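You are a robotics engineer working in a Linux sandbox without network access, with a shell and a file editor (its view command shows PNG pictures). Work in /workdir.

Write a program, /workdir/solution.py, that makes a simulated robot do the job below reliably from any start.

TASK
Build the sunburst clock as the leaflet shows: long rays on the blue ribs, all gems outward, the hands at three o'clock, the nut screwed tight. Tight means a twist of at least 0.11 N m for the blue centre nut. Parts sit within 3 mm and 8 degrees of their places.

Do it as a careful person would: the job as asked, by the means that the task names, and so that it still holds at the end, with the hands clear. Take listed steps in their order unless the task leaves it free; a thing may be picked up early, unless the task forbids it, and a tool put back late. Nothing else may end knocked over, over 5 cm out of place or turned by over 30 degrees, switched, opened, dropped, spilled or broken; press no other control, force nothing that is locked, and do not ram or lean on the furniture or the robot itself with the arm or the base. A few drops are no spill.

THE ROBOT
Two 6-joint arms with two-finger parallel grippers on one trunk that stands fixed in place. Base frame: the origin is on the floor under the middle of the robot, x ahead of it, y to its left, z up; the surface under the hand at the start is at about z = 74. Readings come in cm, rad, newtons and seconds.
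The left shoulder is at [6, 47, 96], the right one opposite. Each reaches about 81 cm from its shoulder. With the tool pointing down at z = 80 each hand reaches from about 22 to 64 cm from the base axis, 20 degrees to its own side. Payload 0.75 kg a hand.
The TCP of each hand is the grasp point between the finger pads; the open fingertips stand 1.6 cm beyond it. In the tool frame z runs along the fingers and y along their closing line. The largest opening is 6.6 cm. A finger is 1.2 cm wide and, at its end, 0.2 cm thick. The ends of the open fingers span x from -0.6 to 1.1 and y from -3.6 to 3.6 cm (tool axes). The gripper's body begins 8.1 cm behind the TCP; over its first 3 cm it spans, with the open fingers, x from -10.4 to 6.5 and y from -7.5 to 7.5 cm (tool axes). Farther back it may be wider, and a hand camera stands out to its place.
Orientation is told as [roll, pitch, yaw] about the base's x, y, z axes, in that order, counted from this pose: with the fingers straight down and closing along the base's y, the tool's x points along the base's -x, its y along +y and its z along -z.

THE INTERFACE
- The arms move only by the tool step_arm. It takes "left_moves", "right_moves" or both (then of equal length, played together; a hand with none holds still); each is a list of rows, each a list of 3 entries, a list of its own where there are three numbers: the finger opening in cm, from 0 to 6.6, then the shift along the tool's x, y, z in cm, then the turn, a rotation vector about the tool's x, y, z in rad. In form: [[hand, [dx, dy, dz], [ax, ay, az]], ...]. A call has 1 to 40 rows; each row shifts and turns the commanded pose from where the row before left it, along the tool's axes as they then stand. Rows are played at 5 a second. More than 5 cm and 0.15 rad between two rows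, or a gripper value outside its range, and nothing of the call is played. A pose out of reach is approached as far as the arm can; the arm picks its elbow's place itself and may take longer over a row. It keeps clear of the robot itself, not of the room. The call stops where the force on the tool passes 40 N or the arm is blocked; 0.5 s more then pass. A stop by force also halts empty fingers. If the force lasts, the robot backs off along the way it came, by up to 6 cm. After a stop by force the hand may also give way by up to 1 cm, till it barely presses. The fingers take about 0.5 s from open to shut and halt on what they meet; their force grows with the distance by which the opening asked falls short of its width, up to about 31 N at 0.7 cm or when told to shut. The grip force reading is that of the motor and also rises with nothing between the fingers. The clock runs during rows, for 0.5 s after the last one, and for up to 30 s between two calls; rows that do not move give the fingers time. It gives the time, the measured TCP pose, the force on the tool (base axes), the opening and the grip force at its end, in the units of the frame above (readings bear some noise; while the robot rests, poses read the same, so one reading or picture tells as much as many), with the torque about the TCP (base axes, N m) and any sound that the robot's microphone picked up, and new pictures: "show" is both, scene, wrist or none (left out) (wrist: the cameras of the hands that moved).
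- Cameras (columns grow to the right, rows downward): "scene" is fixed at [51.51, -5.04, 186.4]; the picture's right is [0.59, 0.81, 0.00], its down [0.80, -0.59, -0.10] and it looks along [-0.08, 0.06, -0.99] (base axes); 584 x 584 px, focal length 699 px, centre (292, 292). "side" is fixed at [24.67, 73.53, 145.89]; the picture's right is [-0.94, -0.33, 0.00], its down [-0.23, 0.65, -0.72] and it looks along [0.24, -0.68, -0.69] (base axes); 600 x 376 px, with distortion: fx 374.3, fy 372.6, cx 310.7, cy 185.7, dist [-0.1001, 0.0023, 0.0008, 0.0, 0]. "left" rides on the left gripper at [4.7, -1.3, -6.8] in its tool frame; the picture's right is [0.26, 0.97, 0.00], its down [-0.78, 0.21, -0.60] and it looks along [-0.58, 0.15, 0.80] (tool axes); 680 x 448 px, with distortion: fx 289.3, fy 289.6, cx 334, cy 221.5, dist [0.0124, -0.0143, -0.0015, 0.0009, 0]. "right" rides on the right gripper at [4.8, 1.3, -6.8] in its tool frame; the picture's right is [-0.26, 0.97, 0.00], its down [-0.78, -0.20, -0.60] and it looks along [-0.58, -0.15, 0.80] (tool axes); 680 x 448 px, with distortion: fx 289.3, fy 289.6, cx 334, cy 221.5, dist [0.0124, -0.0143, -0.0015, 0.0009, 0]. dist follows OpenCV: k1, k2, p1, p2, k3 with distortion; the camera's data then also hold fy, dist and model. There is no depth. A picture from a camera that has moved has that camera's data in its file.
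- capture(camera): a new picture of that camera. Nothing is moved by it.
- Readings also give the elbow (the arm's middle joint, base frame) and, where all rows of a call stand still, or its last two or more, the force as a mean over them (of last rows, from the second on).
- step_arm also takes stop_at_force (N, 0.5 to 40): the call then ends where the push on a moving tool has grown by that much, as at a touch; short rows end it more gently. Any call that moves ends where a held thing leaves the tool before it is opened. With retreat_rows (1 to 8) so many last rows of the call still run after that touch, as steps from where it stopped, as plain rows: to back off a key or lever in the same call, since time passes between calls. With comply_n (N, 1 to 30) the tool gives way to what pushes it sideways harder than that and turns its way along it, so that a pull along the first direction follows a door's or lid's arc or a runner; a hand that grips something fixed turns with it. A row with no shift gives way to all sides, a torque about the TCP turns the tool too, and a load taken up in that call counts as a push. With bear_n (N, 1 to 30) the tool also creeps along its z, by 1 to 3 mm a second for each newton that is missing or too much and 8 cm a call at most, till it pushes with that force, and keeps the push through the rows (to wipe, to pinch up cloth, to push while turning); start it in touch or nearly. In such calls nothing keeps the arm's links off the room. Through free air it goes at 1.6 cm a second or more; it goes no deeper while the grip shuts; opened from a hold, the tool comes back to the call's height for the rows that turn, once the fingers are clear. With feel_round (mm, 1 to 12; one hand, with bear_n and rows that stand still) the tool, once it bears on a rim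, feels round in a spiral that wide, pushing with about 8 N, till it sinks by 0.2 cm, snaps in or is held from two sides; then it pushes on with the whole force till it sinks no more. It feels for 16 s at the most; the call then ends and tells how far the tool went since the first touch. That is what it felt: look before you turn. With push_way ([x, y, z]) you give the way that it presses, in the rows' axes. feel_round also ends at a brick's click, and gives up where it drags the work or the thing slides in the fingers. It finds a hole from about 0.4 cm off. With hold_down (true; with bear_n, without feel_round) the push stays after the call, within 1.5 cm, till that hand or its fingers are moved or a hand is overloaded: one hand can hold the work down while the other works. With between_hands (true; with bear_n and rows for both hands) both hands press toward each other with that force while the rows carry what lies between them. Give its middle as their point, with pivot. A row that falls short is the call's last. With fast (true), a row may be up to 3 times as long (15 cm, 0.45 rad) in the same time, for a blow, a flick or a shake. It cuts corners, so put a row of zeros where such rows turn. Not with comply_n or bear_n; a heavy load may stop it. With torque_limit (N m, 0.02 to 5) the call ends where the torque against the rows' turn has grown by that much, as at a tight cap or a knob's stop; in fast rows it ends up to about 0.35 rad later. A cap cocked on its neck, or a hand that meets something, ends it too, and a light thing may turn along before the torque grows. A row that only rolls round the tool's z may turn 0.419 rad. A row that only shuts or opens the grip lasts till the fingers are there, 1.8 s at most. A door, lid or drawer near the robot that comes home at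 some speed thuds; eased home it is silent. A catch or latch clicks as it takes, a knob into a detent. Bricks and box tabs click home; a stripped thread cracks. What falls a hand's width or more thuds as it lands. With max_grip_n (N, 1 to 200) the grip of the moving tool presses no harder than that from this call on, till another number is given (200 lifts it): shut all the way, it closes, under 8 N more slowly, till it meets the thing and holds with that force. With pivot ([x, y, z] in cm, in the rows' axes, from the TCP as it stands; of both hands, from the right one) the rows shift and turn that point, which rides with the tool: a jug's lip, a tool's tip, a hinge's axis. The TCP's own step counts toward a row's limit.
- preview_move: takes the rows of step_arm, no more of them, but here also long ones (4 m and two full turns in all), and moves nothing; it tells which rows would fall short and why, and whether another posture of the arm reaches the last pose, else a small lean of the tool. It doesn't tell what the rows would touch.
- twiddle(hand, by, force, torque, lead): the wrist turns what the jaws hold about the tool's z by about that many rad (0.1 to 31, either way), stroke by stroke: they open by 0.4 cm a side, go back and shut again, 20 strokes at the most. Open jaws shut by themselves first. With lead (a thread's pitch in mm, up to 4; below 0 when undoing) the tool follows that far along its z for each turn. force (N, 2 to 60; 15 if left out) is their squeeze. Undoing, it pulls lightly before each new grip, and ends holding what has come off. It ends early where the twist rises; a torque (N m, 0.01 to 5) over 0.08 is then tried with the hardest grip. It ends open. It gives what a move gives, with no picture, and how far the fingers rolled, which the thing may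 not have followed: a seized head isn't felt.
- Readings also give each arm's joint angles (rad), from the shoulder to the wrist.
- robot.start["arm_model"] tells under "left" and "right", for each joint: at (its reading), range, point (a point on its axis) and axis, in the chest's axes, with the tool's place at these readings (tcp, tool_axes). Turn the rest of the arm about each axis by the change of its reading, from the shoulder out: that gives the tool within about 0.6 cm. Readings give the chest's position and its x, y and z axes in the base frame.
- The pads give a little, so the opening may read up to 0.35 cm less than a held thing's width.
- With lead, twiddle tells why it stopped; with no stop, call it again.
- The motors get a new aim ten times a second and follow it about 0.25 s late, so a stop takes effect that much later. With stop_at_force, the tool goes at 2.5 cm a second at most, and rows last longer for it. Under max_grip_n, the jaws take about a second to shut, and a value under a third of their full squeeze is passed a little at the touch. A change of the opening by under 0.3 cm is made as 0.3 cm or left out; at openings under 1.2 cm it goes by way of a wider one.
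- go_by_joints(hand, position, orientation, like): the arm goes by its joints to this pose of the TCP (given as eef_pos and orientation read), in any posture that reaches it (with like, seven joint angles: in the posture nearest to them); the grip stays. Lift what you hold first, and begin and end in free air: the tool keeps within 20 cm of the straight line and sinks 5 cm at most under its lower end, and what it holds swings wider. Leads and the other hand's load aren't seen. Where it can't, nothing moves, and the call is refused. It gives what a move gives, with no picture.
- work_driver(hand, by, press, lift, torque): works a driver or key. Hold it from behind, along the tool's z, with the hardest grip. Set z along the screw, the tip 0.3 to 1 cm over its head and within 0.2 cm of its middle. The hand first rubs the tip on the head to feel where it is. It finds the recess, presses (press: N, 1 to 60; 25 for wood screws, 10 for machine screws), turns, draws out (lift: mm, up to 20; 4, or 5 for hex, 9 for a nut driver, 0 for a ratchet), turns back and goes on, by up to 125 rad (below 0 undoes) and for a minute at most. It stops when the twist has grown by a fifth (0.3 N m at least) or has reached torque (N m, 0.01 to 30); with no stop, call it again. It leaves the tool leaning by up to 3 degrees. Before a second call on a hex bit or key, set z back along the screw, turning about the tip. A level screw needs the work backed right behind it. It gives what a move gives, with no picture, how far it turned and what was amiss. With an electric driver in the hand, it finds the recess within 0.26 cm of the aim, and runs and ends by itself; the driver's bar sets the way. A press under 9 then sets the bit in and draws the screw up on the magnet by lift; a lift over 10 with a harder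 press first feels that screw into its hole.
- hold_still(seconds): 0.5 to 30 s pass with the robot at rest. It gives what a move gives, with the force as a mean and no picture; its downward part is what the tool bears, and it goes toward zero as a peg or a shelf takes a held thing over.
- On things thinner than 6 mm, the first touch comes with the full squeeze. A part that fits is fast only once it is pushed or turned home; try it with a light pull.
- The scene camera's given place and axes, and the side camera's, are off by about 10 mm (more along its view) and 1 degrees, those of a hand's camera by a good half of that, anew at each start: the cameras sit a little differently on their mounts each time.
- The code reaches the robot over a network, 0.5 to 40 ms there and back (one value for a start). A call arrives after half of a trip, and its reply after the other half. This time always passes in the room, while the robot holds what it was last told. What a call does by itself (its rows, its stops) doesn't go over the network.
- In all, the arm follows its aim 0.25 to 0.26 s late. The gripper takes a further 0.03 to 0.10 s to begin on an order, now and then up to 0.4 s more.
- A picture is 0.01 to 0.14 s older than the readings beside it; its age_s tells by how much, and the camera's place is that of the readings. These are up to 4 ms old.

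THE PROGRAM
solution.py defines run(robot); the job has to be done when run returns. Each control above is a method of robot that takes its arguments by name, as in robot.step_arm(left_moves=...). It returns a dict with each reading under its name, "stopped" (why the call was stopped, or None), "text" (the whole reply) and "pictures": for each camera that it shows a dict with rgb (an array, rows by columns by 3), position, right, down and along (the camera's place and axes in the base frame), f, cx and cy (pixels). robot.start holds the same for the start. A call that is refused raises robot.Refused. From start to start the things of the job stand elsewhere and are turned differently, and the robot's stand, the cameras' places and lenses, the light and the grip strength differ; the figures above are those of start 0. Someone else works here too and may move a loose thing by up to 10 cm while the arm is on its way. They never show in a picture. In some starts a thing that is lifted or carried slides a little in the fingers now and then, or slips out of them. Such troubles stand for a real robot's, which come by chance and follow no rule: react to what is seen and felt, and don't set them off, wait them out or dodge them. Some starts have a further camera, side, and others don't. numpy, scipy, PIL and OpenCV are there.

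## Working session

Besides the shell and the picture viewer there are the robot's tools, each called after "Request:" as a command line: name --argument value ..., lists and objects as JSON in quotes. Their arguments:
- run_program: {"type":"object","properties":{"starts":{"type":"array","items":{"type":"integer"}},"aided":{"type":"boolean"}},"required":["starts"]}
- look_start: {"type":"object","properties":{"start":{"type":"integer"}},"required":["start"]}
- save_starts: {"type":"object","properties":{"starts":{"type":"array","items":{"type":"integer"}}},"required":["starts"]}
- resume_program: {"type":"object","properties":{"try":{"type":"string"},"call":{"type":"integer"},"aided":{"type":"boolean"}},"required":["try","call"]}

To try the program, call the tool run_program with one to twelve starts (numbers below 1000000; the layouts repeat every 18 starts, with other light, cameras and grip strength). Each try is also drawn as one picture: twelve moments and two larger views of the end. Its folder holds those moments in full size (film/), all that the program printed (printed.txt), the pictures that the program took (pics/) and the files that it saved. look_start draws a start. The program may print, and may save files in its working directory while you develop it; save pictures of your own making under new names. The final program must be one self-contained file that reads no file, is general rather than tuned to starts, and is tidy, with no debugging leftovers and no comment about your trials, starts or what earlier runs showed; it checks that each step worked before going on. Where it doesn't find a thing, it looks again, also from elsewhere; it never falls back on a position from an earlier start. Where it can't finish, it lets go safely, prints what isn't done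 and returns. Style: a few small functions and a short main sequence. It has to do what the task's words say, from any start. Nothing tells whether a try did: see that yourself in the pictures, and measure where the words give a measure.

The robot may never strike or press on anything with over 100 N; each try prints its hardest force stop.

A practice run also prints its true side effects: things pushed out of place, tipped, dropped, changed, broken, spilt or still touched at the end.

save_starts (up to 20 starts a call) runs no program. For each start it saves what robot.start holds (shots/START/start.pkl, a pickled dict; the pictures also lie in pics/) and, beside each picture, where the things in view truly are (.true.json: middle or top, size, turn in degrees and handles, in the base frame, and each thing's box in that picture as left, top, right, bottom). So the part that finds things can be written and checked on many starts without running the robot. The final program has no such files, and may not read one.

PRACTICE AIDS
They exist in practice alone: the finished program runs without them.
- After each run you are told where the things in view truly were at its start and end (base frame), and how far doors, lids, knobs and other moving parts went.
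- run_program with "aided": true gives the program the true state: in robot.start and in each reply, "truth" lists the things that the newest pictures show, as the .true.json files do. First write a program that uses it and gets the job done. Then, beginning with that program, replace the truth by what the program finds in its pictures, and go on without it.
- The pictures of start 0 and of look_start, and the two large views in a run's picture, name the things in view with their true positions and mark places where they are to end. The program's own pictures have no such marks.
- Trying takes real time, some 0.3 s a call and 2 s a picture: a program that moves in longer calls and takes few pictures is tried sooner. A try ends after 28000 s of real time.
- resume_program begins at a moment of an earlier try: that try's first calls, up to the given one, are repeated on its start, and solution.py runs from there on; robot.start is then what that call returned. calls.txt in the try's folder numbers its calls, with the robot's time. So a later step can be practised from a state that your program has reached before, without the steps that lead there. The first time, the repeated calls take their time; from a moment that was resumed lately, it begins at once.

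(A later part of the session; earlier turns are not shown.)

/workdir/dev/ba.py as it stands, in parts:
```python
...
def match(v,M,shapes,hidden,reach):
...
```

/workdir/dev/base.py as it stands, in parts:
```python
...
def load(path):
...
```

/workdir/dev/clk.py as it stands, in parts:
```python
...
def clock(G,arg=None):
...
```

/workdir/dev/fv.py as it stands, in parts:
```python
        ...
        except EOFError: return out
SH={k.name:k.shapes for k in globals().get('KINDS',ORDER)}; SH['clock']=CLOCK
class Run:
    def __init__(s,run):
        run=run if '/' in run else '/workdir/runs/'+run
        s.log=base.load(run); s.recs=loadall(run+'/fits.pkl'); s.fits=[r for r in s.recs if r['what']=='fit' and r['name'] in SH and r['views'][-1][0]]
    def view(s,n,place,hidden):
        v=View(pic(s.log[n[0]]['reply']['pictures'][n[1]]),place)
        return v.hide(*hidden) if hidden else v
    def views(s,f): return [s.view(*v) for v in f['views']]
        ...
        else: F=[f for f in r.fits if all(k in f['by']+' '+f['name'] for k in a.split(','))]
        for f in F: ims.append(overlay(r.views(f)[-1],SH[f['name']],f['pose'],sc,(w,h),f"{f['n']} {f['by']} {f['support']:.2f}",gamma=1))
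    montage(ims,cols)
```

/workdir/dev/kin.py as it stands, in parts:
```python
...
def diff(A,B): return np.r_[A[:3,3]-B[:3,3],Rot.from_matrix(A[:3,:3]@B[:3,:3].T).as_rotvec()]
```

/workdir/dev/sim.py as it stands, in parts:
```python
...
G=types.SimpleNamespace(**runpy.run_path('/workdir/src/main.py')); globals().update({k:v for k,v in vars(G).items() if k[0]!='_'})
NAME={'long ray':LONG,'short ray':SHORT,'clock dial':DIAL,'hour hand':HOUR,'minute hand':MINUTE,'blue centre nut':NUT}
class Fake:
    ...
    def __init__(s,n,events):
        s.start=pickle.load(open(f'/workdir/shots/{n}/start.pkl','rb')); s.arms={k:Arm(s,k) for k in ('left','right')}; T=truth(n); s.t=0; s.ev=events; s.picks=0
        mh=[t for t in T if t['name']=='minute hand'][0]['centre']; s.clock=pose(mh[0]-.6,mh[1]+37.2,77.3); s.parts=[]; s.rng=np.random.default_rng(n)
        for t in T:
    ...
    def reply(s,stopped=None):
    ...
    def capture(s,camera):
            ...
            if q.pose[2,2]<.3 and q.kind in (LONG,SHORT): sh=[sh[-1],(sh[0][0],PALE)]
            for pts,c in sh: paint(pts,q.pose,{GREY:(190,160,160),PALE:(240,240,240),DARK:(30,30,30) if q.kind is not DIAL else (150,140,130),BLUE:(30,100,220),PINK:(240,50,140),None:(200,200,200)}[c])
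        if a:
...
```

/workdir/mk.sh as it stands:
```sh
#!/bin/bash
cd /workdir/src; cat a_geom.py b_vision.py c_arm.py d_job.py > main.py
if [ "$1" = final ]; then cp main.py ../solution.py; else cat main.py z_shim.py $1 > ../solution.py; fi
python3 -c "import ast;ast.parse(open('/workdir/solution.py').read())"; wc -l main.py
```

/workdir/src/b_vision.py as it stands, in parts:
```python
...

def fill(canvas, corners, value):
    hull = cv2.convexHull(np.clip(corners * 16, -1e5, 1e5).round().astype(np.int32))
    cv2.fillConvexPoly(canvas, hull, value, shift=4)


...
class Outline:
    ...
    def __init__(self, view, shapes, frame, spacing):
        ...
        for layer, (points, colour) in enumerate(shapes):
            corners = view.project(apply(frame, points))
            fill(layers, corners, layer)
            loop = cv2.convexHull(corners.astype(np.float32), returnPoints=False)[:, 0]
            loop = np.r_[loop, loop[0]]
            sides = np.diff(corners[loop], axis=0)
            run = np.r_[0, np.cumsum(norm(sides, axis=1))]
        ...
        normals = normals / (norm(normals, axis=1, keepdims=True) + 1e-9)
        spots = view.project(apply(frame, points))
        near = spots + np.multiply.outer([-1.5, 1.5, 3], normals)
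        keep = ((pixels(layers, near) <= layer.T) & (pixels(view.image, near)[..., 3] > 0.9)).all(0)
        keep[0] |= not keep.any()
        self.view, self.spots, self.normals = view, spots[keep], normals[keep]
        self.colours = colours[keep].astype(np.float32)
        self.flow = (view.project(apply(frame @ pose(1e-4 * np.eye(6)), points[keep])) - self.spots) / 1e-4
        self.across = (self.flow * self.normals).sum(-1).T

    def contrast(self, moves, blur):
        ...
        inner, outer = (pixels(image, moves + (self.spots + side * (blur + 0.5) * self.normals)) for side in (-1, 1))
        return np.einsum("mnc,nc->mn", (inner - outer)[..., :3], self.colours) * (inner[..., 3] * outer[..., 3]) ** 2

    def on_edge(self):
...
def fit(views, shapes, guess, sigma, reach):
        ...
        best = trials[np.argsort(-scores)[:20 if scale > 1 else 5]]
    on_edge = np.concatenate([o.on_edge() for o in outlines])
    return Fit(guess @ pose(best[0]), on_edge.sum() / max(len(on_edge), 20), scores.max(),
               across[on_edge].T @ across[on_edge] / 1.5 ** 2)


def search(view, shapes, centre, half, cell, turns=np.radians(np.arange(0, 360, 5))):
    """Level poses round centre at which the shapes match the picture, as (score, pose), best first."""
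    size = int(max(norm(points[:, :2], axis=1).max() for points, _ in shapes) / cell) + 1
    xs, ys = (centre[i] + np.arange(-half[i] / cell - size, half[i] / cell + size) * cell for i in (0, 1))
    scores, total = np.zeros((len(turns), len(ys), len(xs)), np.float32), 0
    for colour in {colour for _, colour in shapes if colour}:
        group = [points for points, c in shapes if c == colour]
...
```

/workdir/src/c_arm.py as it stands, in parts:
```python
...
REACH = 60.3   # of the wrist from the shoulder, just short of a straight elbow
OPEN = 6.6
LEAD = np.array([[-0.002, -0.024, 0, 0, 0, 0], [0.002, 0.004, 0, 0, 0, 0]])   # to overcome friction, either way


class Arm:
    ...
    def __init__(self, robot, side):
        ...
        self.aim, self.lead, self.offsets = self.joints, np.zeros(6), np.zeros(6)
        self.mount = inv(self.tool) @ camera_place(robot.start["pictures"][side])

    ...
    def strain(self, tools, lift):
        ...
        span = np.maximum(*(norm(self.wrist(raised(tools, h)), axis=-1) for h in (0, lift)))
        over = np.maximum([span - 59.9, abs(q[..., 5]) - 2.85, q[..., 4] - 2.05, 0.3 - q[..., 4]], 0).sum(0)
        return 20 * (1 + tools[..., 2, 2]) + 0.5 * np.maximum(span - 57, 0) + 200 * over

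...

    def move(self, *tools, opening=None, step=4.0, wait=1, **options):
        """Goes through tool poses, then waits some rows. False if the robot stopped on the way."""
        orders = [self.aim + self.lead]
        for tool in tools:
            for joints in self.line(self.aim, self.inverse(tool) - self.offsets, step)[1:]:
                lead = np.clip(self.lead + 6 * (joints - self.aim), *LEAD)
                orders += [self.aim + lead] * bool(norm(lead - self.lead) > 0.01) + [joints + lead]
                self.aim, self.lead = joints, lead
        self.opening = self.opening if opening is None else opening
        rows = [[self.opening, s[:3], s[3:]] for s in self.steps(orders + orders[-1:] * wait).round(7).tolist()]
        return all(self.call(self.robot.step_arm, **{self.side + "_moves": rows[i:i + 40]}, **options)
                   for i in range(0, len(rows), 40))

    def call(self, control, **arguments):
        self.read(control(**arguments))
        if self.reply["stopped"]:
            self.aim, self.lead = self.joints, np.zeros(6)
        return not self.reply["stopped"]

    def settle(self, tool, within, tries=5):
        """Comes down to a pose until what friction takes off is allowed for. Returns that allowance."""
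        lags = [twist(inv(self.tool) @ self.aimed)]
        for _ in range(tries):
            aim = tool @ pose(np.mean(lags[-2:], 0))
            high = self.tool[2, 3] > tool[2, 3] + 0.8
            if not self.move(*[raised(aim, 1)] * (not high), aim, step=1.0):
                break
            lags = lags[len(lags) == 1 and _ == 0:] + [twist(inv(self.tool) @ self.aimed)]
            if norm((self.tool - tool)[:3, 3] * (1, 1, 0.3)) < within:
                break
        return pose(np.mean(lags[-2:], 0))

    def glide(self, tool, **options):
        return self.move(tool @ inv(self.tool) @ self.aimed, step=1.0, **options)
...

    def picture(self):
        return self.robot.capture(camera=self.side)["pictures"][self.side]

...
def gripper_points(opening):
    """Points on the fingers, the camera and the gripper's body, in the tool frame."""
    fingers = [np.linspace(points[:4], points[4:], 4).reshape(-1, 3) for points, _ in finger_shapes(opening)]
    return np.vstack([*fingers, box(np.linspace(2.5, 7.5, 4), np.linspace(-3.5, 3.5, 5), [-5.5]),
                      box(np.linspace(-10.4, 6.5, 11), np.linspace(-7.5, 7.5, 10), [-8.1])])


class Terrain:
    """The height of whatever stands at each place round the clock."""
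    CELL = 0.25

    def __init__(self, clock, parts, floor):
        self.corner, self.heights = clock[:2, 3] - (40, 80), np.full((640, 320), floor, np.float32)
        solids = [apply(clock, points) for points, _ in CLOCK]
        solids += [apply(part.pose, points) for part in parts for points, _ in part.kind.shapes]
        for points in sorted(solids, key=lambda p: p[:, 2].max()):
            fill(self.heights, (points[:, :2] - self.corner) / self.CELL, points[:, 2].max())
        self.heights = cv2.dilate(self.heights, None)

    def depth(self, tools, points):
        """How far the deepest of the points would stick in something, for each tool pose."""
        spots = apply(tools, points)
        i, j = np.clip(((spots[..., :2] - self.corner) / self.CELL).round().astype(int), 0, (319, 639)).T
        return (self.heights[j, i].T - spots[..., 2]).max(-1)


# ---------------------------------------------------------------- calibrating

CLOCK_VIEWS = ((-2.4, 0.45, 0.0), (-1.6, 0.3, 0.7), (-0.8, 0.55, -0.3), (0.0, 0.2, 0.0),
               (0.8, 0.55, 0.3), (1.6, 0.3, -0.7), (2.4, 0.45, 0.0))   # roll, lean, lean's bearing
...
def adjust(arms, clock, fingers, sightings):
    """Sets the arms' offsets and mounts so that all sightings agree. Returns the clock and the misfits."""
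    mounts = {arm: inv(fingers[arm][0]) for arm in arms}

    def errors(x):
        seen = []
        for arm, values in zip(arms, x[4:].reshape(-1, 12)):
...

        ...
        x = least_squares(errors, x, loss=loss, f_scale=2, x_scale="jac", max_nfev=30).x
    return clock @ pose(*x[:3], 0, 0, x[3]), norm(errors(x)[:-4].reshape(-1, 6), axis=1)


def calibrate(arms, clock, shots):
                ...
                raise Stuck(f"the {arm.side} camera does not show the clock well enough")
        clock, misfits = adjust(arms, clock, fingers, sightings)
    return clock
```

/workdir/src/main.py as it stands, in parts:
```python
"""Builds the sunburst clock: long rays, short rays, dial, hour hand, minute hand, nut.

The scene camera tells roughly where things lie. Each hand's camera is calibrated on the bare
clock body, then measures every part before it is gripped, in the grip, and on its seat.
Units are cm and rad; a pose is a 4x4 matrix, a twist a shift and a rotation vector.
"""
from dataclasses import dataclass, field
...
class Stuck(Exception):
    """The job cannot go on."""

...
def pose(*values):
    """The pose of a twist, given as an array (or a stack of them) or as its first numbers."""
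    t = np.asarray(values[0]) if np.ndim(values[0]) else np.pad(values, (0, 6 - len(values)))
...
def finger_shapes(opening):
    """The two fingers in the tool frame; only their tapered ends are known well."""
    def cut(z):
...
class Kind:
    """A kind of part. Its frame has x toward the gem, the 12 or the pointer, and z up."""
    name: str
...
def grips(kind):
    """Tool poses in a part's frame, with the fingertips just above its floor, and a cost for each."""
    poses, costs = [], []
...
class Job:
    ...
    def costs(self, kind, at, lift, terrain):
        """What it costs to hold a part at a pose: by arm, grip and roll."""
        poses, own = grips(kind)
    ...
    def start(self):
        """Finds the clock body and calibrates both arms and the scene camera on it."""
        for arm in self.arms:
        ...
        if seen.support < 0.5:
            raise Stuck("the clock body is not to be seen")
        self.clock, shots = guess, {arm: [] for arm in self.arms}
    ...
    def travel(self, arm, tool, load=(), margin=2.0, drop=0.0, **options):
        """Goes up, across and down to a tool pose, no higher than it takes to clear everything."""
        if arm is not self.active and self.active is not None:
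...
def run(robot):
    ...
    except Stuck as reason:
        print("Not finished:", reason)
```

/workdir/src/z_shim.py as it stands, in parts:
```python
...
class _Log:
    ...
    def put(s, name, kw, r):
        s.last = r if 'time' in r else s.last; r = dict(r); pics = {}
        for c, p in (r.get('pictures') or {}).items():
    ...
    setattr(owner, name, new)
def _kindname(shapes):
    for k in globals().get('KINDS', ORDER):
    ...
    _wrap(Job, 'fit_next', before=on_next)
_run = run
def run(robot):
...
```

```bash
cd /workdir/src; cat > a_geom.py <<'EOF'
"""Builds the sunburst clock: long rays, short rays, dial, hour hand, minute hand, nut.

The scene camera tells roughly where things lie. Each hand's camera is calibrated on the bare
clock body, then measures every part before it is gripped, in the grip, and on its seat.
Units are cm and rad; a pose is a 4x4 matrix, a twist a shift and a rotation vector.
"""
from dataclasses import dataclass, replace
from itertools import count, product

import cv2
import numpy as np
from numpy.linalg import inv, norm
from scipy.optimize import least_squares, linear_sum_assignment
from scipy.spatial.transform import Rotation

random = np.random.default_rng(0)


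class Mishap(Exception):
    """A step did not work; it is worth looking again and trying anew."""


class Stuck(Exception):
    """The job cannot go on."""


# ---------------------------------------------------------------- poses

def pose(*values):
    """The pose of a twist, given as an array (or a stack of them) or as its first numbers."""
    t = np.asarray(values[0]) if np.ndim(values[0]) else np.pad(values, (0, 6 - len(values)))
    m = np.tile(np.eye(4), t.shape[:-1] + (1, 1))
    m[..., :3, :3] = Rotation.from_rotvec(t[..., 3:]).as_matrix()
    m[..., :3, 3] = t[..., :3]
    return m


def twist(m):
    return np.concatenate([m[..., :3, 3], Rotation.from_matrix(m[..., :3, :3]).as_rotvec()], -1)


def turn(x=0.0, y=0.0, z=0.0):
    return pose(0, 0, 0, x, y, z)


def raised(m, height):
    return pose(0, 0, height) @ m


def levelled(m, z):
    return pose(*m[:2, 3], z, 0, 0, np.arctan2(m[1, 0], m[0, 0]))


def apart(a, b):
    return norm(a[..., :3, 3] - b[..., :3, 3], axis=-1)


def apply(m, points):
    return points @ np.swapaxes(m[..., :3, :3], -1, -2) + m[..., None, :3, 3]


# ---------------------------------------------------------------- what things look like
# A shape is a convex point set and the mix of red, green and blue in which it outshines what
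# borders on it (None: it only hides; ANY: it just differs). Later shapes cover earlier ones.

PALE, GREY, BRIGHT = (-1, 1, 1), (-1.5, 1.5, 0), (0, 0, 1)
DARK, BLUE, PINK = (-1, 0, 0), (-1, 0, 1), (0.3, -1.3, 1)
MIRROR, ANY = (-0.8, 0, 0), (0, 0, 0)


def box(xs, ys, zs):
    return np.array(list(product(xs, ys, zs)), float)


def square(width, *zs):
    return box((-width / 2, width / 2), (-width / 2, width / 2), zs)


def rings(*radii_and_heights, sides=24, x=0.0):
    angles = np.arange(sides) * 2 * np.pi / sides
    return np.array([[x + r * np.cos(a), r * np.sin(a), z]
                     for r, z in radii_and_heights for a in angles])


def placed(shapes, frame):
    return [(apply(frame, points), colour) for points, colour in shapes]


def corners(shapes):
    return np.vstack([points for points, _ in shapes])


def bar_shapes(length, width, height):
    ends, sides = (-length / 2, length / 2), (-width / 2, width / 2)
    return [(box(ends, sides, (-height / 2, height / 2)), GREY), (box(ends, sides, [height / 2]), PALE)]


def ray_shapes(length, tiles, gem_colour):
    starts = np.linspace(2.56 - length / 2, length / 2 - 2.43, tiles)
    return [*bar_shapes(length, 1.3, 1.16),
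            *[(box((x, x + 0.9), (-0.45, 0.45), [0.63]), MIRROR) for x in starts],
            (rings((0.59, 0.63), (0.3, 0.92), sides=12, x=length / 2 - 0.72), gem_colour)]


def hand_shapes(length, hole, colour):
    faces = (0.05, 0.3)
    pointer = np.vstack([box([1], (-0.3, 0.3), faces), box([length - 1.2], (-0.46, 0.46), faces),
                         box([length], [0], faces)])
    return [(pointer, colour), (rings((1.1, 0), (1.1, 0.9)), colour), (square(hole, 0.9), ANY)]


def finger_shapes(opening):
    """The two fingers in the tool frame; only their tapered ends are known well."""
    def cut(z):
        along = (1.6 - z) / 3.1
        return box((-0.16 - 1.075 * along, 0.83 + 0.628 * along),
                   opening / 2 + np.array([0.007 + 0.291 * along, 0.167 + 1.34 * along]), [z])
    return [(np.vstack([cut(low), cut(high)]) * [1, side, 1], colour)
            for low, high, colour in ((1.6, -1.5, DARK), (-1.4, -5.5, None)) for side in (-1, 1)]


RIB = np.vstack([box((5.0, 8.6), (-0.246, 0.246), (0, 0.56)), box((5.21, 8.39), (-0.03, 0.03), [0.78])])
CLOCK = [(rings((10.46, 0), (10.46, -0.5), sides=48), GREY),
         *[(apply(turn(z=hour * np.pi / 6), RIB), BRIGHT if hour % 3 else BLUE) for hour in range(12)],
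         (np.vstack([square(1.4, 0, 2.5), rings((0.3, 5.4), sides=8)]), None)]
MAT, TABLE = -2.1, -3.1   # heights in the clock's frame
BOARD = box((-15.8, 16), (-43, 43), [MAT])
RIM_AND_LEAFLET = [box((16 + step, 40), (-60, 60), [MAT + 0.6 + 1.7 * max(step - 2, 0)]) for step in range(15)]


@dataclass(eq=False)
class Kind:
    """A kind of part. Its frame has x toward the gem, the 12 or the pointer, and z up."""
    name: str
    shapes: list
    width: float              # between the fingers
    floor: float              # height that the fingertips have to stay above
    headings: tuple           # ways that the hand may face when it grips
    seats: list               # where it ends, in the clock's frame
    entry: float              # height over its seat at which it first meets the rib or the post
    offsets: tuple = (0.0,)   # places along x where it may be gripped
    rolls: tuple = (0.0,)     # how it may be rolled when it is met or seated, for some more reach
    upright: "Kind" = None    # what it is when it has not fallen over
    righting: tuple = (0.0, 0.0)   # the turn with which it is put down so that it comes upright

    def __post_init__(self):
        self.upright = self.upright or self
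        self.bottom = corners(self.shapes)[:, 2].min()


@dataclass(eq=False)
class Part:
    kind: Kind
    pose: np.ndarray

    @property
    def shapes(self):
        return placed(self.kind.shapes, self.pose)


def ray_kinds(name, length, tiles, gem_colour, hours):
    """A ray that stands upright, and the same on either side and on its back."""
    seats = [turn(z=hour * np.pi / 6) @ pose(4.2 + length / 2, 0, 0.58) for hour in hours]
    ray = Kind(name, ray_shapes(length, tiles, gem_colour), 1.3, -0.58, (0, np.pi), seats, 0.8,
               offsets=(-2.5, -1.5, -0.5, 0.5), rolls=(0, 0.1, -0.1))
    sides = [replace(ray, shapes=placed(ray.shapes[-1:], turn(x=way * np.pi / 2)) + bar_shapes(length, 1.16, 1.3),
                     width=1.2, floor=-0.3, offsets=(-1.5, 0), righting=(-0.92 * way, 0)) for way in (1, -1)]
    slot = box((0.75 - length / 2, 4.45 - length / 2), (-0.3, 0.3), [0.58])
    return [ray, *sides, replace(sides[0], shapes=ray.shapes[:2] + [(slot, DARK)], width=1.3)]


ANY_WAY = tuple(np.radians(np.arange(0, 360, 15)))
ALONG_POINTER = tuple(a for a in ANY_WAY if abs(np.cos(a)) > 0.7)
RAYS = ray_kinds("long ray", 9.8, 5, BLUE, (0, 3, 6, 9)) + ray_kinds("short ray", 7.3, 3, DARK, (1, 2, 4, 5, 7, 8, 10, 11))
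LONG, SHORT = RAYS[::4]
DIAL = Kind("dial", [(rings((6, 0), (6, 0.4)), PALE), (rings((0.3, 0.45), (0.15, 0.65), sides=8, x=5.5), PINK),
                     (rings((1.55, 1.5)), MIRROR), (square(1.5, 1.5), ANY)], 3.1, 0.5, ANY_WAY, [pose(0, 0, 1.2)], 4.2)
HOUR = Kind("hour hand", hand_shapes(3.6, 1.1, DARK), 2.2, 0, ALONG_POINTER, [pose(0, 0, 2.7, 0, 0, -np.pi / 2)], 2.7)
MINUTE = Kind("minute hand", hand_shapes(5.4, 0.8, PINK), 2.2, 0, ALONG_POINTER, [pose(0, 0, 3.6)], 1.8)
NUT = Kind("nut", [(rings((1.2, 0), (1.2, 1.6), (0.55, 2.2), sides=12), BLUE)], 2.35, 0, ANY_WAY[1::2],
           [pose(0, 0, 4.5)], 0.9)
NUTS = [NUT, replace(NUT, shapes=placed(NUT.shapes, turn(y=np.pi / 2) @ pose(0, 0, -0.8, 0, 0, np.pi / 12)),
                     floor=-0.7, headings=(0, np.pi), righting=(0, -1.15))]
ORDER = (LONG, SHORT, DIAL, HOUR, MINUTE, NUT)


EOF
python3 - <<'EOF'
import re
s=open('b_vision.py').read()
s=s.replace('''def fill(canvas, corners, value):
    hull = cv2.convexHull(np.clip(corners * 16''','''def fill(canvas, spots, value):
    hull = cv2.convexHull(np.clip(spots * 16''')
s=s.replace('''            corners = view.project(apply(frame, points))
            fill(layers, corners, layer)
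            loop = cv2.convexHull(corners.astype(np.float32), returnPoints=False)[:, 0]
            loop = np.r_[loop, loop[0]]
            sides = np.diff(corners[loop], axis=0)''','''            spots = view.project(apply(frame, points))
            fill(layers, spots, layer)
            loop = cv2.convexHull(spots.astype(np.float32), returnPoints=False)[:, 0]
            loop = np.r_[loop, loop[0]]
            sides = np.diff(spots[loop], axis=0)''')
s=s.replace('''        self.colours = colours[keep].astype(np.float32)
''','''        self.colours = colours[keep].astype(np.float32)
        self.unsigned, self.certain = ~self.colours.any(1), norm(self.colours, axis=1) >= 1
''')
s=s.replace('''        return np.einsum("mnc,nc->mn", (inner - outer)[..., :3], self.colours) * (inner[..., 3] * outer[..., 3]) ** 2
''','''        change = (inner - outer)[..., :3]
        steps = np.einsum("mnc,nc->mn", change, self.colours)
        steps[:, self.unsigned] = norm(change[:, self.unsigned], axis=-1) / 2
        return steps * (inner[..., 3] * outer[..., 3]) ** 2
''')
s=s.replace('''    on_edge = np.concatenate([o.on_edge() for o in outlines])
    return Fit(guess @ pose(best[0]), on_edge.sum() / max(len(on_edge), 20), scores.max(),
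               across[on_edge].T @ across[on_edge] / 1.5 ** 2)''','''    on_edge, certain = np.hstack([(o.on_edge(), o.certain) for o in outlines])
    return Fit(guess @ pose(best[0]), on_edge[certain].sum() / max(certain.sum(), 20), scores.max() - 0.4 * certain.sum(),
               across[on_edge].T @ across[on_edge] / 1.5 ** 2)''')
s=s.replace('''    size = int(max(norm(points[:, :2], axis=1).max() for points, _ in shapes) / cell) + 1''','''    size = int(norm(corners(shapes)[:, :2], axis=1).max() / cell) + 1''')
s=s.replace('''for colour in {colour for _, colour in shapes if colour}:''','''for colour in {colour for _, colour in shapes} - {None, ANY}:''')
open('b_vision.py','w').write(s)

s=open('c_arm.py').read()
s=s.replace('''np.maximum([span - 59.9,''','''np.maximum([span - 59.5,''')
a=s.index('    def move(self'); b=s.index('    def picture(self')
s=s[:a]+'''    def move(self, *tools, opening=None, step=4.0, wait=1, **options):
        """Goes through tool poses, then waits some rows."""
        orders = [self.aim + self.lead]
        for tool in tools:
            for joints in self.line(self.aim, self.inverse(tool) - self.offsets, step)[1:]:
                lead = np.clip(self.lead + 6 * (joints - self.aim), *LEAD)
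                orders += [self.aim + lead] * bool(norm(lead - self.lead) > 0.01) + [joints + lead]
                self.aim, self.lead = joints, lead
        self.opening = self.opening if opening is None else opening
        rows = [[self.opening, s[:3], s[3:]] for s in self.steps(orders + orders[-1:] * wait).round(7).tolist()]
        for i in range(0, len(rows), 40):
            self.read(self.robot.step_arm(**{self.side + "_moves": rows[i:i + 40]}, **options))
            if self.reply["stopped"]:
                self.rebase()
                raise Mishap(self.reply["stopped"])

    def rebase(self):
        self.aim, self.lead = self.joints, np.zeros(6)

    @property
    def lag(self):
        """The twist by which the aim lies beyond the tool."""
        return twist(inv(self.tool) @ self.aimed)

    def glide(self, tool):
        """Goes slowly to a pose nearby, allowing for the lag. Returns the new lag."""
        self.move(tool @ pose(self.lag), step=1.0)
        return self.lag

    def grip(self, opening):
        self.move(opening=opening, wait=3)

'''+s[b:]
a=s.index('class Terrain'); b=s.index('# ---------------------------------------------------------------- calibrating')
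s=s[:a]+'''class Terrain:
    """The height of some solids, each grown sideways by a margin, at each place round the clock."""
    CELL = 0.25

    def __init__(self, clock, solids, margin=0.25):
        self.corner = clock[:2, 3] - (40, 80)
        self.heights = np.full((640, 320), clock[2, 3] + TABLE, np.float32)
        for points in sorted(solids, key=lambda p: p[:, 2].max()):
            fill(self.heights, (points[:, :2] - self.corner) / self.CELL, points[:, 2].max())
        self.heights = cv2.dilate(self.heights, np.ones((2 * round(margin / self.CELL) + 1,) * 2))

    def under(self, points):
        i, j = np.clip(((points[..., :2] - self.corner) / self.CELL).round().astype(int), 0, (319, 639)).T
        return self.heights[j, i].T

    def depth(self, frames, points):
        """How far the deepest of the points would stick in something, for each frame."""
        spots = apply(frames, points)
        return (self.under(spots) - spots[..., 2]).max(-1)


'''+s[b:]
s=s.replace('''    fingers = [np.linspace(points[:4], points[4:], 4).reshape(-1, 3) for points, _ in finger_shapes(opening)]
    return np.vstack([*fingers, box(np.linspace(2.5, 7.5, 4), np.linspace(-3.5, 3.5, 5), [-5.5]),
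                      box(np.linspace(-10.4, 6.5, 11), np.linspace(-7.5, 7.5, 10), [-8.1])])''','''    fingers = [np.linspace(points[:4], points[4:], 4).reshape(-1, 3) for points, _ in finger_shapes(opening)]
    return np.vstack([*fingers, box(np.linspace(2.5, 7.5, 4), np.linspace(-3.5, 3.5, 5), [-5.5]), BODY])''')
s=s.replace('''OPEN = 6.6
''','''OPEN = 6.6
BODY = box(np.linspace(-10.4, 6.5, 9), np.linspace(-7.5, 7.5, 8), [-8.1])
''')
s=s.replace("Returns the clock and the misfits.","Returns the clock's pose.")
s=s.replace('''    return clock @ pose(*x[:3], 0, 0, x[3]), norm(errors(x)[:-4].reshape(-1, 6), axis=1)''','''    errors(x)
    return clock @ pose(*x[:3], 0, 0, x[3])''')
s=s.replace("clock, misfits = adjust","clock = adjust")
open('c_arm.py','w').write(s)
EOF
cat > d_job.py <<'EOF'
# ---------------------------------------------------------------- keeping track of the parts

class Bench:
    """What is known of the clock and its parts. Built parts have their poses in the clock's frame."""

    def __init__(self, clock):
        self.clock, self.loose, self.built, self.empty = clock, [], [], []

    @property
    def shapes(self):
        return CLOCK + [shape for part in self.built for shape in part.shapes]

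    def terrain(self, without=None, margin=0.25):
        fixed = [BOARD, *RIM_AND_LEAFLET, *(points for points, _ in self.shapes)]
        loose = [points for part in self.loose if part is not without for points, _ in part.shapes]
        return Terrain(self.clock, [apply(self.clock, points) for points in fixed] + loose, margin)

    def free_seats(self, kind):
        return [seat for seat in kind.seats if not any(part.pose is seat for part in self.built)]

    def missing(self):
        return [kind for kind in ORDER for _ in self.free_seats(kind)]

    def accept(self, part):
        """Counts a loose part as built if it lies on a free seat."""
        for seat in self.free_seats(part.kind):
            off = twist(inv(self.clock @ seat) @ part.pose)
            if part.kind in ORDER[:-1] and (abs(off) < (0.3, 0.3, 0.4, 0.2, 0.1, 0.1)).all():
                self.loose.remove(part)
                self.built.append(Part(part.kind, seat))
        return part not in self.loose

    def check_rays(self, view):
        """Forgets built rays that a view does not show on their seats."""
        for part in [p for p in self.built if p.kind in RAYS and DIAL in self.missing()]:
            if fit([view], part.kind.shapes, self.clock @ part.pose, (0.15, 0.15, 0.1, 0.01, 0.01, 0.02), 2).support < 0.35:
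                self.built.remove(part)

    def find_parts(self, views):
        """Takes the best matches that do not lie on one another as the loose parts."""
        matches, wanted, self.loose = [], self.missing(), []
        for view, kind in product(views, set(wanted)):
            centre = apply(self.clock, np.array([[-2.5, 0, MAT - kind.bottom]]))[0]
            for score, at in search(view, kind.shapes, centre, (20, 52), 0.25):
                doubted = any(apart(at, spot) < 2.5 for spot in self.empty)
                matches.append((score * (1.15 if kind is LONG else 1) * (0.5 if doubted else 1), Part(kind, at)))
        taken = [corners(placed(part.shapes, self.clock)) for part in self.built if part.kind in RAYS]
        for _, part in sorted(matches, key=lambda match: -match[0]):
            inner = apply(part.pose, corners(part.kind.shapes) * (0.7, 0.7, 1))
            if part.kind in wanted and np.mean(Terrain(self.clock, taken).under(inner) > self.clock[2, 3] + MAT) < 0.4:
                wanted.remove(part.kind)
                taken.append(corners(part.shapes))
                self.loose.append(part)

    def recognise(self, part, view):
        """Looks round a part's supposed place for it, lying in any way and on anything."""
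        below = self.terrain(part).under(corners(part.shapes))
        floors = {round(z, 1) for z in (part.pose[2, 3] + part.kind.bottom, *np.quantile(below, (0.2, 0.8), method="nearest"))}
        kinds = next(group for group in (RAYS, NUTS, [part.kind]) if part.kind in group)
        matches = [(*search(view, kind.shapes, (*part.pose[:2, 3], floor - kind.bottom), (3, 3), 0.12)[0], kind)
                   for kind, floor in product(kinds, floors)]
        fits = [(self.measure(Part(kind, at), [view]), kind) for _, at, kind in sorted(matches, key=lambda m: -m[0])[:4]]
        found, part.kind = max(fits, key=lambda f: f[0].score)
        return found

    def measure(self, part, views):
        """A part's pose in some views; that it lies flat on the mat is the likelier."""
        shapes, on_mat = part.kind.shapes, levelled(part.pose, self.clock[2, 3] + MAT - part.kind.bottom)
        free = fit(views, shapes, part.pose, (0.5, 0.5, 0.6, 0.15, 0.25, 0.1), 12)
        flat = fit(views, shapes, on_mat, (0.3, 0.3, 0.1, 0.01, 0.01, 0.1), 6)
        return flat if flat.score > 0.92 * free.score else free

    def locate(self, part, views):
        """Sets a part's pose from the views of a hand's camera."""
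        found = self.recognise(part, views[0]) if len(views) == 1 else self.measure(part, views)
        if found.support < 0.45:
            self.empty.append(part.pose)
            raise Mishap(f"the {part.kind.name} is not where it was")
        part.pose = found.pose
        self.loose = [p for p in self.loose if p is part or apart(p.pose, part.pose) > 1]

    def follow_clock(self, view):
        """The clock body stands loose, so it is measured again before each part goes on."""
        found = fit([view], self.shapes, self.clock, (0.2, 0.2, 0.1, 0.003, 0.003, 0.015), 8)
        if found.support > 0.5:
            self.clock = levelled(found.pose, self.clock[2, 3])

    def free_spots(self, part):
        """Poses on the mat where a part can be put down with room round it."""
        kind, tipped = part.kind, turn(*part.kind.righting)
        points = apply(tipped, corners(kind.shapes))
        low, high = points.min(0) - (1.5, 3, 0), points.max(0) + (1.5, 3, 0)
        room = box(np.linspace(low[0], high[0], 14), np.linspace(low[1], high[1], 9), [low[2] + 0.3])
        spots = pose(np.array([[x, y, MAT - low[2], 0, 0, heading] for x, y, heading in
                               product(np.arange(-13, 9, 2.5), np.arange(-39, 40, 3), ANY_WAY[::2])]))
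        spots = self.clock @ spots[(abs(apply(spots, points)[..., :2]) < BOARD.max(0)[:2] - 1.5).all((1, 2))]
        return spots[self.terrain(part).depth(spots, room) < 0] @ tipped


# ---------------------------------------------------------------- choosing grips

TILTS = np.radians([0, 6, -6, 12, -12, 19, -19, 26, -26, 33, -33])
PAD = pose(0.33, 0, 1.25)   # the middle of the fingertips' faces, in the tool frame
HOVER = 1.8                 # height over a part, or over its seat's entry, for the last look
RELAY_COST = 5              # of putting a part down for another grip or the other hand
IMPOSSIBLE = 40


def grips(kind):
    """Tool poses in a part's frame, with the fingertips just above its floor, and a cost for each."""
    poses, costs = [], []
    for heading, offset, tilt in product(kind.headings, kind.offsets, TILTS):
        height = kind.floor + 0.2 + 0.35 * np.cos(tilt) + 0.5 * abs(np.sin(tilt))
        poses.append(pose(offset, 0, height, 0, 0, heading) @ turn(y=tilt) @ DOWN @ inv(PAD) @ pose(0.25 * (kind is NUT)))
        costs.append(0.3 * abs(offset + 1.5) + 20 * abs(tilt) * (kind is NUT))
    return np.array(poses), np.array(costs)


def rolled(kind, at):
    return at @ np.array([turn(x=roll) for roll in kind.rolls])


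def hold_costs(arms, tools, lift, terrain, points):
    """What it costs each arm to take some tool poses, given in an array of any shape."""
    flat = tools.reshape(-1, 4, 4)
    clash = 15 * np.maximum(terrain.depth(flat, points), 0)
    return np.array([arm.strain(flat, lift) + clash for arm in arms]).reshape(len(arms), *tools.shape[:-2])


def grip_costs(arms, kind, at, lift, terrain):
    """What it costs to hold a part at a pose: by arm, grip and roll."""
    poses, own = grips(kind)
    costs = hold_costs(arms, rolled(kind, at) @ poses[:, None], lift, terrain, gripper_points(kind.width + 1.3))
    return costs + own[:, None] / 2 + 20 * np.abs(kind.rolls)


def pick_costs(arms, bench, part):
    return grip_costs(arms, part.kind, part.pose, HOVER, bench.terrain(part))


def seat_costs(arms, bench, kind, seat, part=None):
    return grip_costs(arms, kind, bench.clock @ seat, kind.entry + HOVER, bench.terrain(part))


def choose(arms, bench, parts, active):
    """The next of some like parts and its seat, paired so that few parts have to change hands."""
    kind = parts[0].kind.upright
    seats = bench.free_seats(kind)
    for part in parts:
        if part.kind is not kind or apart(part.pose, bench.clock) < 12:
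            return part, min(seats, key=lambda seat: apart(bench.clock @ seat, part.pose))
    picks = np.array([pick_costs(arms, bench, part).min(-1) for part in parts])[:, None]
    puts = np.array([seat_costs(arms, bench, kind, seat).min(-1) for seat in seats])[None]
    costs = np.minimum((picks + puts).min(-1), picks.min(-1) + puts.min((-2, -1))[..., None] + RELAY_COST)
    swap = [100 * (arm is not active) for arm in arms]
    i, j = min(zip(*linear_sum_assignment(costs.min(-1))),
               key=lambda pair: costs[pair].min() + swap[costs[pair].argmin()])
    return parts[i], seats[j]


@dataclass
class Route:
    arm: Arm
    tool: np.ndarray   # its pose at the part, in the part's frame
    grip: np.ndarray   # the same once the fingers have shut
    spot: np.ndarray   # where the part is put down on the way, or None


def route(arms, bench, part, seat):
    """The cheapest way to move a part to its seat, or to a spot from which it can go there."""
    kind, poses, spot = part.kind, grips(part.kind)[0], None
    pick, put = pick_costs(arms, bench, part), seat_costs(arms, bench, kind.upright, seat, part).min(-1)
    costs = pick.min(-1) + put if kind is kind.upright else np.inf
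    if np.min(costs) > pick.min() + put.min() + RELAY_COST:
        spots = random.permutation(bench.free_spots(part))[:400]
        there = hold_costs(arms, spots[:, None] @ poses, HOVER, bench.terrain(part), BODY[abs(BODY[:, 1]) > 7])
        first, second = pick.min(-1)[:, None] + there, (put[:, None] + there if kind is kind.upright else 0 * there)
        best = (first.min((0, 2)) + second.min((0, 2)) + 0.03 * apart(spots, bench.clock)).argmin()
        costs, spot = first[:, best], spots[best]
    if costs.min() > IMPOSSIBLE:
        raise Mishap(f"no hand can take the {kind.name} from where it seems to lie")
    side, grip = np.unravel_index(costs.argmin(), costs.shape)
    return Route(arms[side], rolled(kind, np.eye(4))[pick[side, grip].argmin()] @ poses[grip], poses[grip], spot)


# ---------------------------------------------------------------- handling

SEATED = 0.3   # a part that stays less than this above its seat is home


def lower(arm, tool, entry):
    """Works a held part down to a tool pose, circling where it catches. Returns the height left."""
    lag = pose(np.mean([arm.glide(raised(tool, entry + above)) for above in (1.0, 0.4)], 0))
    height, aim, stalls = entry + 0.4, entry + 0.3, 0
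    while height > SEATED and stalls < 4:
        radius, goal = 0.15 + 0.07 * stalls, max(height - 0.8, -0.4)
        angles = random.uniform(0, 2 * np.pi) + np.linspace(0, 2 * np.pi, 7)
        circle = [pose(radius * np.cos(a), radius * np.sin(a), h) for a, h in zip(angles, np.linspace(aim, goal, 7))]
        arm.move(*(np.array([*circle, pose(0, 0, goal)]) @ tool @ lag))
        before, height = height, (arm.tool - tool)[2, 3]
        stalled = height > before - 0.2
        aim, stalls = (height + 0.1, stalls + 1) if stalled else (goal, 0)
    return height


def screw_tight(arm):
    raise Stuck("nut")


class Job:
    def __init__(self, robot):
        self.robot, self.arms = robot, [Arm(robot, "left"), Arm(robot, "right")]
        self.bench, self.scene_shift = None, np.eye(4)
        self.active = None    # the arm that is over the table
        self.held = None      # the part in its hand, posed in the tool frame
        self.pending = None   # a part that was put down on the way, and its seat

    def scene(self):
        self.use(None)
        picture = self.robot.capture(camera="scene")["pictures"]["scene"]
        return View(picture, self.scene_shift @ camera_place(picture))

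    def start(self):
        """Finds the clock body and calibrates both arms and the scene camera on it."""
        for arm in self.arms:
            arm.move(raised(arm.aimed, 5), arm.home)
        view = self.scene()
        guess = search(view, CLOCK, (46, 0, 74 - TABLE), (25, 35), 0.25, np.radians(np.arange(-45, 45, 3)))[0][1]
        seen = fit([view], CLOCK, guess, (0.5, 0.5, 2, 0.005, 0.005, 0.05), 4)
        if seen.support < 0.5:
            raise Stuck("the clock body is not to be seen")
        self.bench, shots = Bench(guess), {arm: [] for arm in self.arms}
        for arm in self.arms:
            for tool in clock_views(arm, guess):
                self.travel(arm, tool, margin=3)
                shots[arm].append((arm.joints, arm.picture()))
        self.bench.clock = calibrate(self.arms, guess, shots)
        self.scene_shift = self.bench.clock @ inv(seen.pose)
        view.place = self.scene_shift @ view.place
        self.bench.find_parts([view])

    def survey(self, closely=False):
        """Finds the loose parts anew: with the scene camera, or with the hands' cameras."""
        views = [self.scene()]
        self.bench.check_rays(views[0])
        for y in (-42, -26, -10, 6, 22, 38) * closely:
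            arm = self.arms[y < 0]
            self.travel(arm, self.bench.clock @ pose(-8, y + 2, 17) @ turn(y=-0.45) @ DOWN, opening=OPEN)
            views.append(arm.look())
        self.bench.find_parts(views[closely:])
        self.pending = None

    def use(self, arm):
        """Only one arm is over the table at a time."""
        if self.active not in (None, arm):
            self.travel(self.active, self.active.home)
        self.active = arm

    def travel(self, arm, tool, margin=2.0, drop=0.0, opening=None):
        """Goes up, across and down to a tool pose, no higher than it takes to clear everything."""
        self.use(arm)
        points = np.vstack([gripper_points(max(arm.opening, opening or 0)), *([corners(self.held.shapes)] if self.held else [])])
        level = max(arm.aimed[2, 3], tool[2, 3] + drop)
        ends = np.array([raised(m, level - m[2, 3]) for m in (arm.aimed, tool)])
        path = arm.forward(arm.line(*arm.inverse(ends), 0.7))
        up, over = raised(ends, max(self.bench.terrain(margin=1.5).depth(path, points).max() + margin, 0))
        stops = [up] * 2 * (apart(up, arm.aimed) > 0.3).item() + [over] * 2 * (apart(over, tool) > 0.3).item()
        arm.move(*stops, tool, opening=opening, wait=2)
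        if apart(arm.tool, arm.aimed) > 1.5:
            arm.rebase()

    def pick(self, part, seat):
        """Looks at a part twice and grips it. Returns its route, or None if it is not one to take now."""
        bench, wanted = self.bench, part.kind.upright
        way = route(self.arms, bench, part, seat)
        above = part.pose @ way.tool
        above[:3, 3] = part.pose[:3, 3] - above[:3, :3] @ (-2, -3 * np.sign(way.arm.mount[1, 3]), 9)
        self.travel(way.arm, above, opening=OPEN)
        first = way.arm.look()
        bench.locate(part, [first])
        if part.kind.upright is not wanted:
            return None
        way = route(self.arms, bench, part, seat)
        arm, width = way.arm, part.kind.width
        self.travel(arm, raised(part.pose @ way.tool, HOVER), drop=2.5, opening=width + 1.4)
        bench.locate(part, [first, arm.look()])
        if bench.accept(part):
            return None
        for height in (0.7, 0):
            arm.glide(raised(part.pose @ way.tool, height))
        arm.grip(0)
        bench.loose.remove(part)
        self.held = Part(part.kind, inv(way.grip))
        self.held.pose[[0, 2], 3] = (inv(arm.tool) @ part.pose)[[0, 2], 3]
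        self.check_grip()
        return way

    def check_grip(self):
        if abs(self.active.width - self.held.kind.width) > 0.4:
            raise Mishap(f"the {self.held.kind.name} is not in the hand")

    def look_at_held(self):
        """Measures the held part, which may have slid. Returns the view, with the part blanked out."""
        self.check_grip()
        view, pad = self.active.look(), self.active.tool @ PAD
        shapes, sigma = placed(self.held.shapes, inv(PAD)), np.array([0.25, 0.06, 0.15, 0.015, 0.05, 0.03])
        still, slid = fit([view], shapes, pad, sigma, 8), fit([view], shapes, pad, 4 * sigma, 40)
        found = still if still.score > 0.9 * slid.score else slid
        self.held.pose = inv(self.active.tool) @ found.pose @ inv(PAD) @ self.held.pose
        return view.hide(shapes, found.pose)

    def seat(self, seat):
        """Lowers the held part onto its seat. Returns the height left, or None if it will not go on."""
        arm, kind = self.active, self.held.kind

        def tool():
            tools = rolled(kind, self.bench.clock @ seat) @ inv(self.held.pose)
            return tools[(arm.strain(tools, HOVER) + 20 * np.abs(kind.rolls)).argmin()]

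        for _ in range(3):
            self.travel(arm, raised(tool(), kind.entry + HOVER), margin=1.2, drop=2.0)
            self.bench.follow_clock(self.look_at_held())
            if norm(arm.wrist(tool())) > REACH:
                break
            height = lower(arm, tool(), kind.entry)
            if height < max(kind.entry - 0.6, SEATED):
                return height
        return None

    def put_down(self, spot=None):
        """Lays the held part on a spot of the mat, or else on the handiest free one."""
        arm, kind = self.active, self.held.kind
        if spot is None:
            spots = self.bench.free_spots(self.held)
            tools = spots @ inv(self.held.pose)
            costs = hold_costs([arm], tools, HOVER, self.bench.terrain(), gripper_points(kind.width + 1.3))[0]
            spot = spots[(costs + 0.05 * apart(tools, arm.tool)).argmin()]
        self.travel(arm, raised(spot @ inv(self.held.pose), HOVER), drop=2.5)
        self.look_at_held()
        for height in (0.7, -0.1):
            arm.glide(raised(spot @ inv(self.held.pose), height))
        part = self.let_go()
        part.kind, part.pose = kind.upright, levelled(spot, self.bench.clock[2, 3] + MAT - kind.upright.bottom)
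        return part

    def let_go(self):
        """Opens the hand and draws it back. Returns the part, which now counts as loose."""
        arm, part = self.active, replace(self.held, pose=self.active.tool @ self.held.pose)
        self.held = None
        self.bench.loose.append(part)
        arm.grip(part.kind.width + 1.0)
        back = pose(*-1.5 * arm.tool[:2, 2] * (part.kind is not part.kind.upright)) @ arm.aimed
        arm.move(back, raised(back, 5), step=2.5, wait=2)
        return part

    def fit_next(self, kind):
        """Brings one part of a kind to its seat, or a step nearer to it."""
        parts = [part for part in self.bench.loose if part.kind.upright is kind]
        if not parts:
            raise Mishap(f"no {kind.name} is to be seen")
        part, seat = self.pending or choose(self.arms, self.bench, parts, self.active)
        self.pending = None
        way = self.pick(part, seat)
        if way is None:
            return
        height = self.seat(seat) if way.spot is None else None
        if height is None:
            self.pending = self.put_down(way.spot), seat
        elif kind is NUT:
            screw_tight(way.arm)
        else:
            part = self.let_go()
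            found = fit([way.arm.look()], kind.shapes, self.bench.clock @ seat, (0.3, 0.3, 0.15, 0.03, 0.08, 0.08), 10)
            part.pose = found.pose
            if height > SEATED or found.support < 0.45 or not self.bench.accept(part):
                self.pending = part, seat

    def free_hand(self):
        """Gets the active hand empty and clear, whatever it was doing."""
        arm = self.active
        if self.held and arm.width > 0.6:
            self.put_down()
        elif arm:
            self.held = None
            arm.move(raised(arm.tool, 4), step=2.5)


def run(robot):
    job, mishaps = Job(robot), 0
    try:
        job.start()
        for _ in range(60):
            if not job.bench.missing():
                break
            try:
                job.fit_next(job.bench.missing()[0])
                mishaps = 0
            except Mishap:
                mishaps += 1
                job.free_hand()
                job.survey(closely=mishaps % 3 == 0)
    except Stuck as reason:
        print("Not finished:", reason)
EOF
python3 - <<'EOF'
s=open('z_shim.py').read()
a=s.index('def _kindname'); b=s.index('_run = run')
s=s[:a]+'''def _kname(k): return k.name + ('' if k.upright is k else '~%d' % ((RAYS + NUTS).index(k) % 4))
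def _kindname(shapes):
    for k in [*RAYS, *NUTS, *ORDER]:
        if k.shapes is shapes: return _kname(k)
    return 'clock' if len(shapes) >= len(CLOCK) else 'held'
def _state(job):
    K = [*RAYS, *NUTS, *ORDER]; P = lambda p: p and (K.index(p.kind), p.pose)
    return dict(clock=job.bench.clock, arms=[(a.offsets, a.mount, a.aim, a.lead, a.opening) for a in job.arms], active=job.active and job.active.side, shift=job.scene_shift,
             loose=[P(p) for p in job.bench.loose], built=[P(p) for p in job.bench.built], held=P(job.held))
def _restore(robot, run, n):
    f = open(f'/workdir/runs/{run}/fits.pkl', 'rb'); start = _pk.load(open(f'/workdir/runs/{run}/log.pkl', 'rb'))['reply']
    while True:
        st = _pk.load(f)
        if st['what'] == 'state' and st['n'] == n: break
    now, robot.start = robot.start, start; job = Job(robot); robot.start = now
    K = [*RAYS, *NUTS, *ORDER]; P = lambda p: p and Part(K[p[0]], p[1])
    job.bench = Bench(st['clock']); job.scene_shift = st['shift']; job.bench.loose = [P(p) for p in st['loose']]; job.held = P(st['held'])
    job.bench.built = [Part(K[k], min(K[k].seats, key=lambda s: norm(s - m))) for k, m in st['built']]
    for a, v in zip(job.arms, st['arms']):
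        a.offsets, a.mount, a.aim, a.lead, a.opening = v; a.read(now)
        if a.side == st['active']: job.active = a
    return job
def _install():
    me = type('M', (), {'__getattr__': lambda s, n: globals()[n], '__setattr__': lambda s, n, v: globals().__setitem__(n, v)})()
    _wrap(View, '__init__', lambda r, v, p, place: v.__dict__.update(n=p.get('n'), hidden=[]))
    _wrap(View, 'hide', lambda r, v, sh, fr: v.hidden.append((sh, fr)))
    def on_fit(r, views, shapes, guess, sigma, reach):
        name = _kindname(shapes); by = _sys._getframe(2).f_code.co_name
        _rec(what='fit', by=by, name=name, shapes=shapes, views=[(v.n, v.place, list(v.hidden)) for v in views], guess=guess, sigma=sigma, reach=reach, pose=r.pose, support=r.support, score=r.score)
        _say('      fit', by, name, len(views), f'sup {r.support:.2f} sc {r.score:.0f}', 'at', r.pose[:3, 3], 'moved', _tw(inv(guess) @ r.pose))
    _wrap(me, 'fit', on_fit)
    _wrap(me, 'adjust', lambda r, arms, *a: _say('adjust', _tw(r), *[(np.degrees(x.offsets), x.mount[:3, 3]) for x in arms]))
    _wrap(Bench, 'find_parts', lambda r, b, v: (_say('parts', len(b.built), 'built', ' '.join(f'{p.kind.name}({p.pose[0,3]:.1f},{p.pose[1,3]:.1f},{np.degrees(np.arctan2(p.pose[1,0],p.pose[0,0])):.0f})' for p in b.loose))))
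    _wrap(Bench, 'locate', lambda r, b, p, v: _say('   located', _kname(p.kind), _tw(p.pose), 'tilt %.0f' % np.degrees(np.arccos(min(p.pose[2, 2], 1)))))
    _wrap(Bench, 'accept', lambda r, b, p: r and _say('BUILT', p.kind.name, len(b.built)))
    def on_glide(r, arm, tool, **k):
        e = arm.tool @ inv(tool); _say('      glide', arm.side, tool[:3, 3], 'err mm', 10 * (arm.tool[:3, 3] - tool[:3, 3]), 'deg', _tw(e)[3:], 'lag', 10 * (arm.tool[:3, 3] - arm.aimed[:3, 3]), 'F', arm.reply[arm.side + '_wrist_force'])
    _wrap(Arm, 'glide', on_glide)
    def on_move(r, arm, *tools, **k):
        fr = _sys._getframe(2)
        if fr.f_code.co_name == 'lower':
            t = fr.f_locals['tool']; _say('      stage', 'goal %.2f' % fr.f_locals['goal'], 'err mm', 10 * (t[:3, :3].T @ (arm.tool - t)[:3, 3])[:2], 'h %.2f' % (arm.tool - t)[2, 3], 'F', arm.reply[arm.side + '_wrist_force'])
    _wrap(Arm, 'move', on_move)
    _wrap(me, 'lower', lambda r, arm, tool, entry: _say('   lower %.2f' % r, 'span %.1f' % norm(arm.wrist(tool))))
    _wrap(Arm, 'grip', lambda r, arm, o: _say('   grip', o, arm.width, arm.tool[:3, 3]))
    _wrap(Arm, 'rebase', before=lambda arm: _say('   rebase', _tw(inv(arm.tool) @ arm.aimed)))
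    _wrap(me, 'route', lambda r, arms, b, part, seat: _say('route', _kname(part.kind), part.pose[:3, 3], r.arm.side, 'grip', r.grip[:3, 3], 'tilt %.0f' % np.degrees(np.arccos(-r.grip[2, 2])), 'to', seat[:2, 3], r.spot if r.spot is None else _tw(r.spot)))
    _wrap(Job, 'put_down', lambda r, job, *a: _say('PUT DOWN', r.kind.name, r.pose[:3, 3]))
    _wrap(Job, 'fit_next', before=lambda job, kind: (_rec(what='state', **_state(job)), _say('NEXT', kind.name)))
    _wrap(Job, 'seat', before=lambda job, seat: _rec(what='state', **_state(job)))
    for e in (Mishap, Stuck): e.__init__ = lambda s, *a: _say(type(s).__name__.upper(), *a)
'''+s[b:]
s=s.replace("s.last = r if 'time' in r else s.last;","s.last = r if 'time' in r else getattr(s, 'last', dict(time=0));")
open('z_shim.py','w').write(s)
s=open('../dev/sim.py').read()
s=s.replace("77.3); s.parts","77.1); s.parts").replace("[-2.3])","[-2.1])").replace("{GREY:(190,160,160),","{MIRROR:(120,110,100),ANY:(10,10,10),GREY:(190,160,160),").replace("DARK:(30,30,30) if q.kind is not DIAL else (150,140,130)","DARK:(30,30,30)")
open('../dev/sim.py','w').write(s)
s=open('../dev/fv.py').read()
s=s.replace("SH={k.name:k.shapes for k in globals().get('KINDS',ORDER)}; SH['clock']=CLOCK\n","").replace(" and r['name'] in SH and"," and").replace("SH[f['name']]","f['shapes']").replace("        return v.hide(*hidden) if hidden else v","        for h in hidden: v.hide(*h)\n        return v")
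open('../dev/fv.py','w').write(s)
EOF
cd /workdir; ./mk.sh; cd dev; (time python3 sim.py 0) 2>&1 | tail -12 &
(time python3 sim.py 7 slip3 slide5 move6) 2>&1 | tail -12; wait
```

```text
948 main.py
Not finished: nut
cpu 203 sim 574.3999999999955 calls 322
seated 15 picks 18

real	4m14.618s
user	3m23.961s
sys	0m0.635s
Still running in the background as job /tmp/bash_jobs.1000/aae8483177a7 (pid 3171).
```

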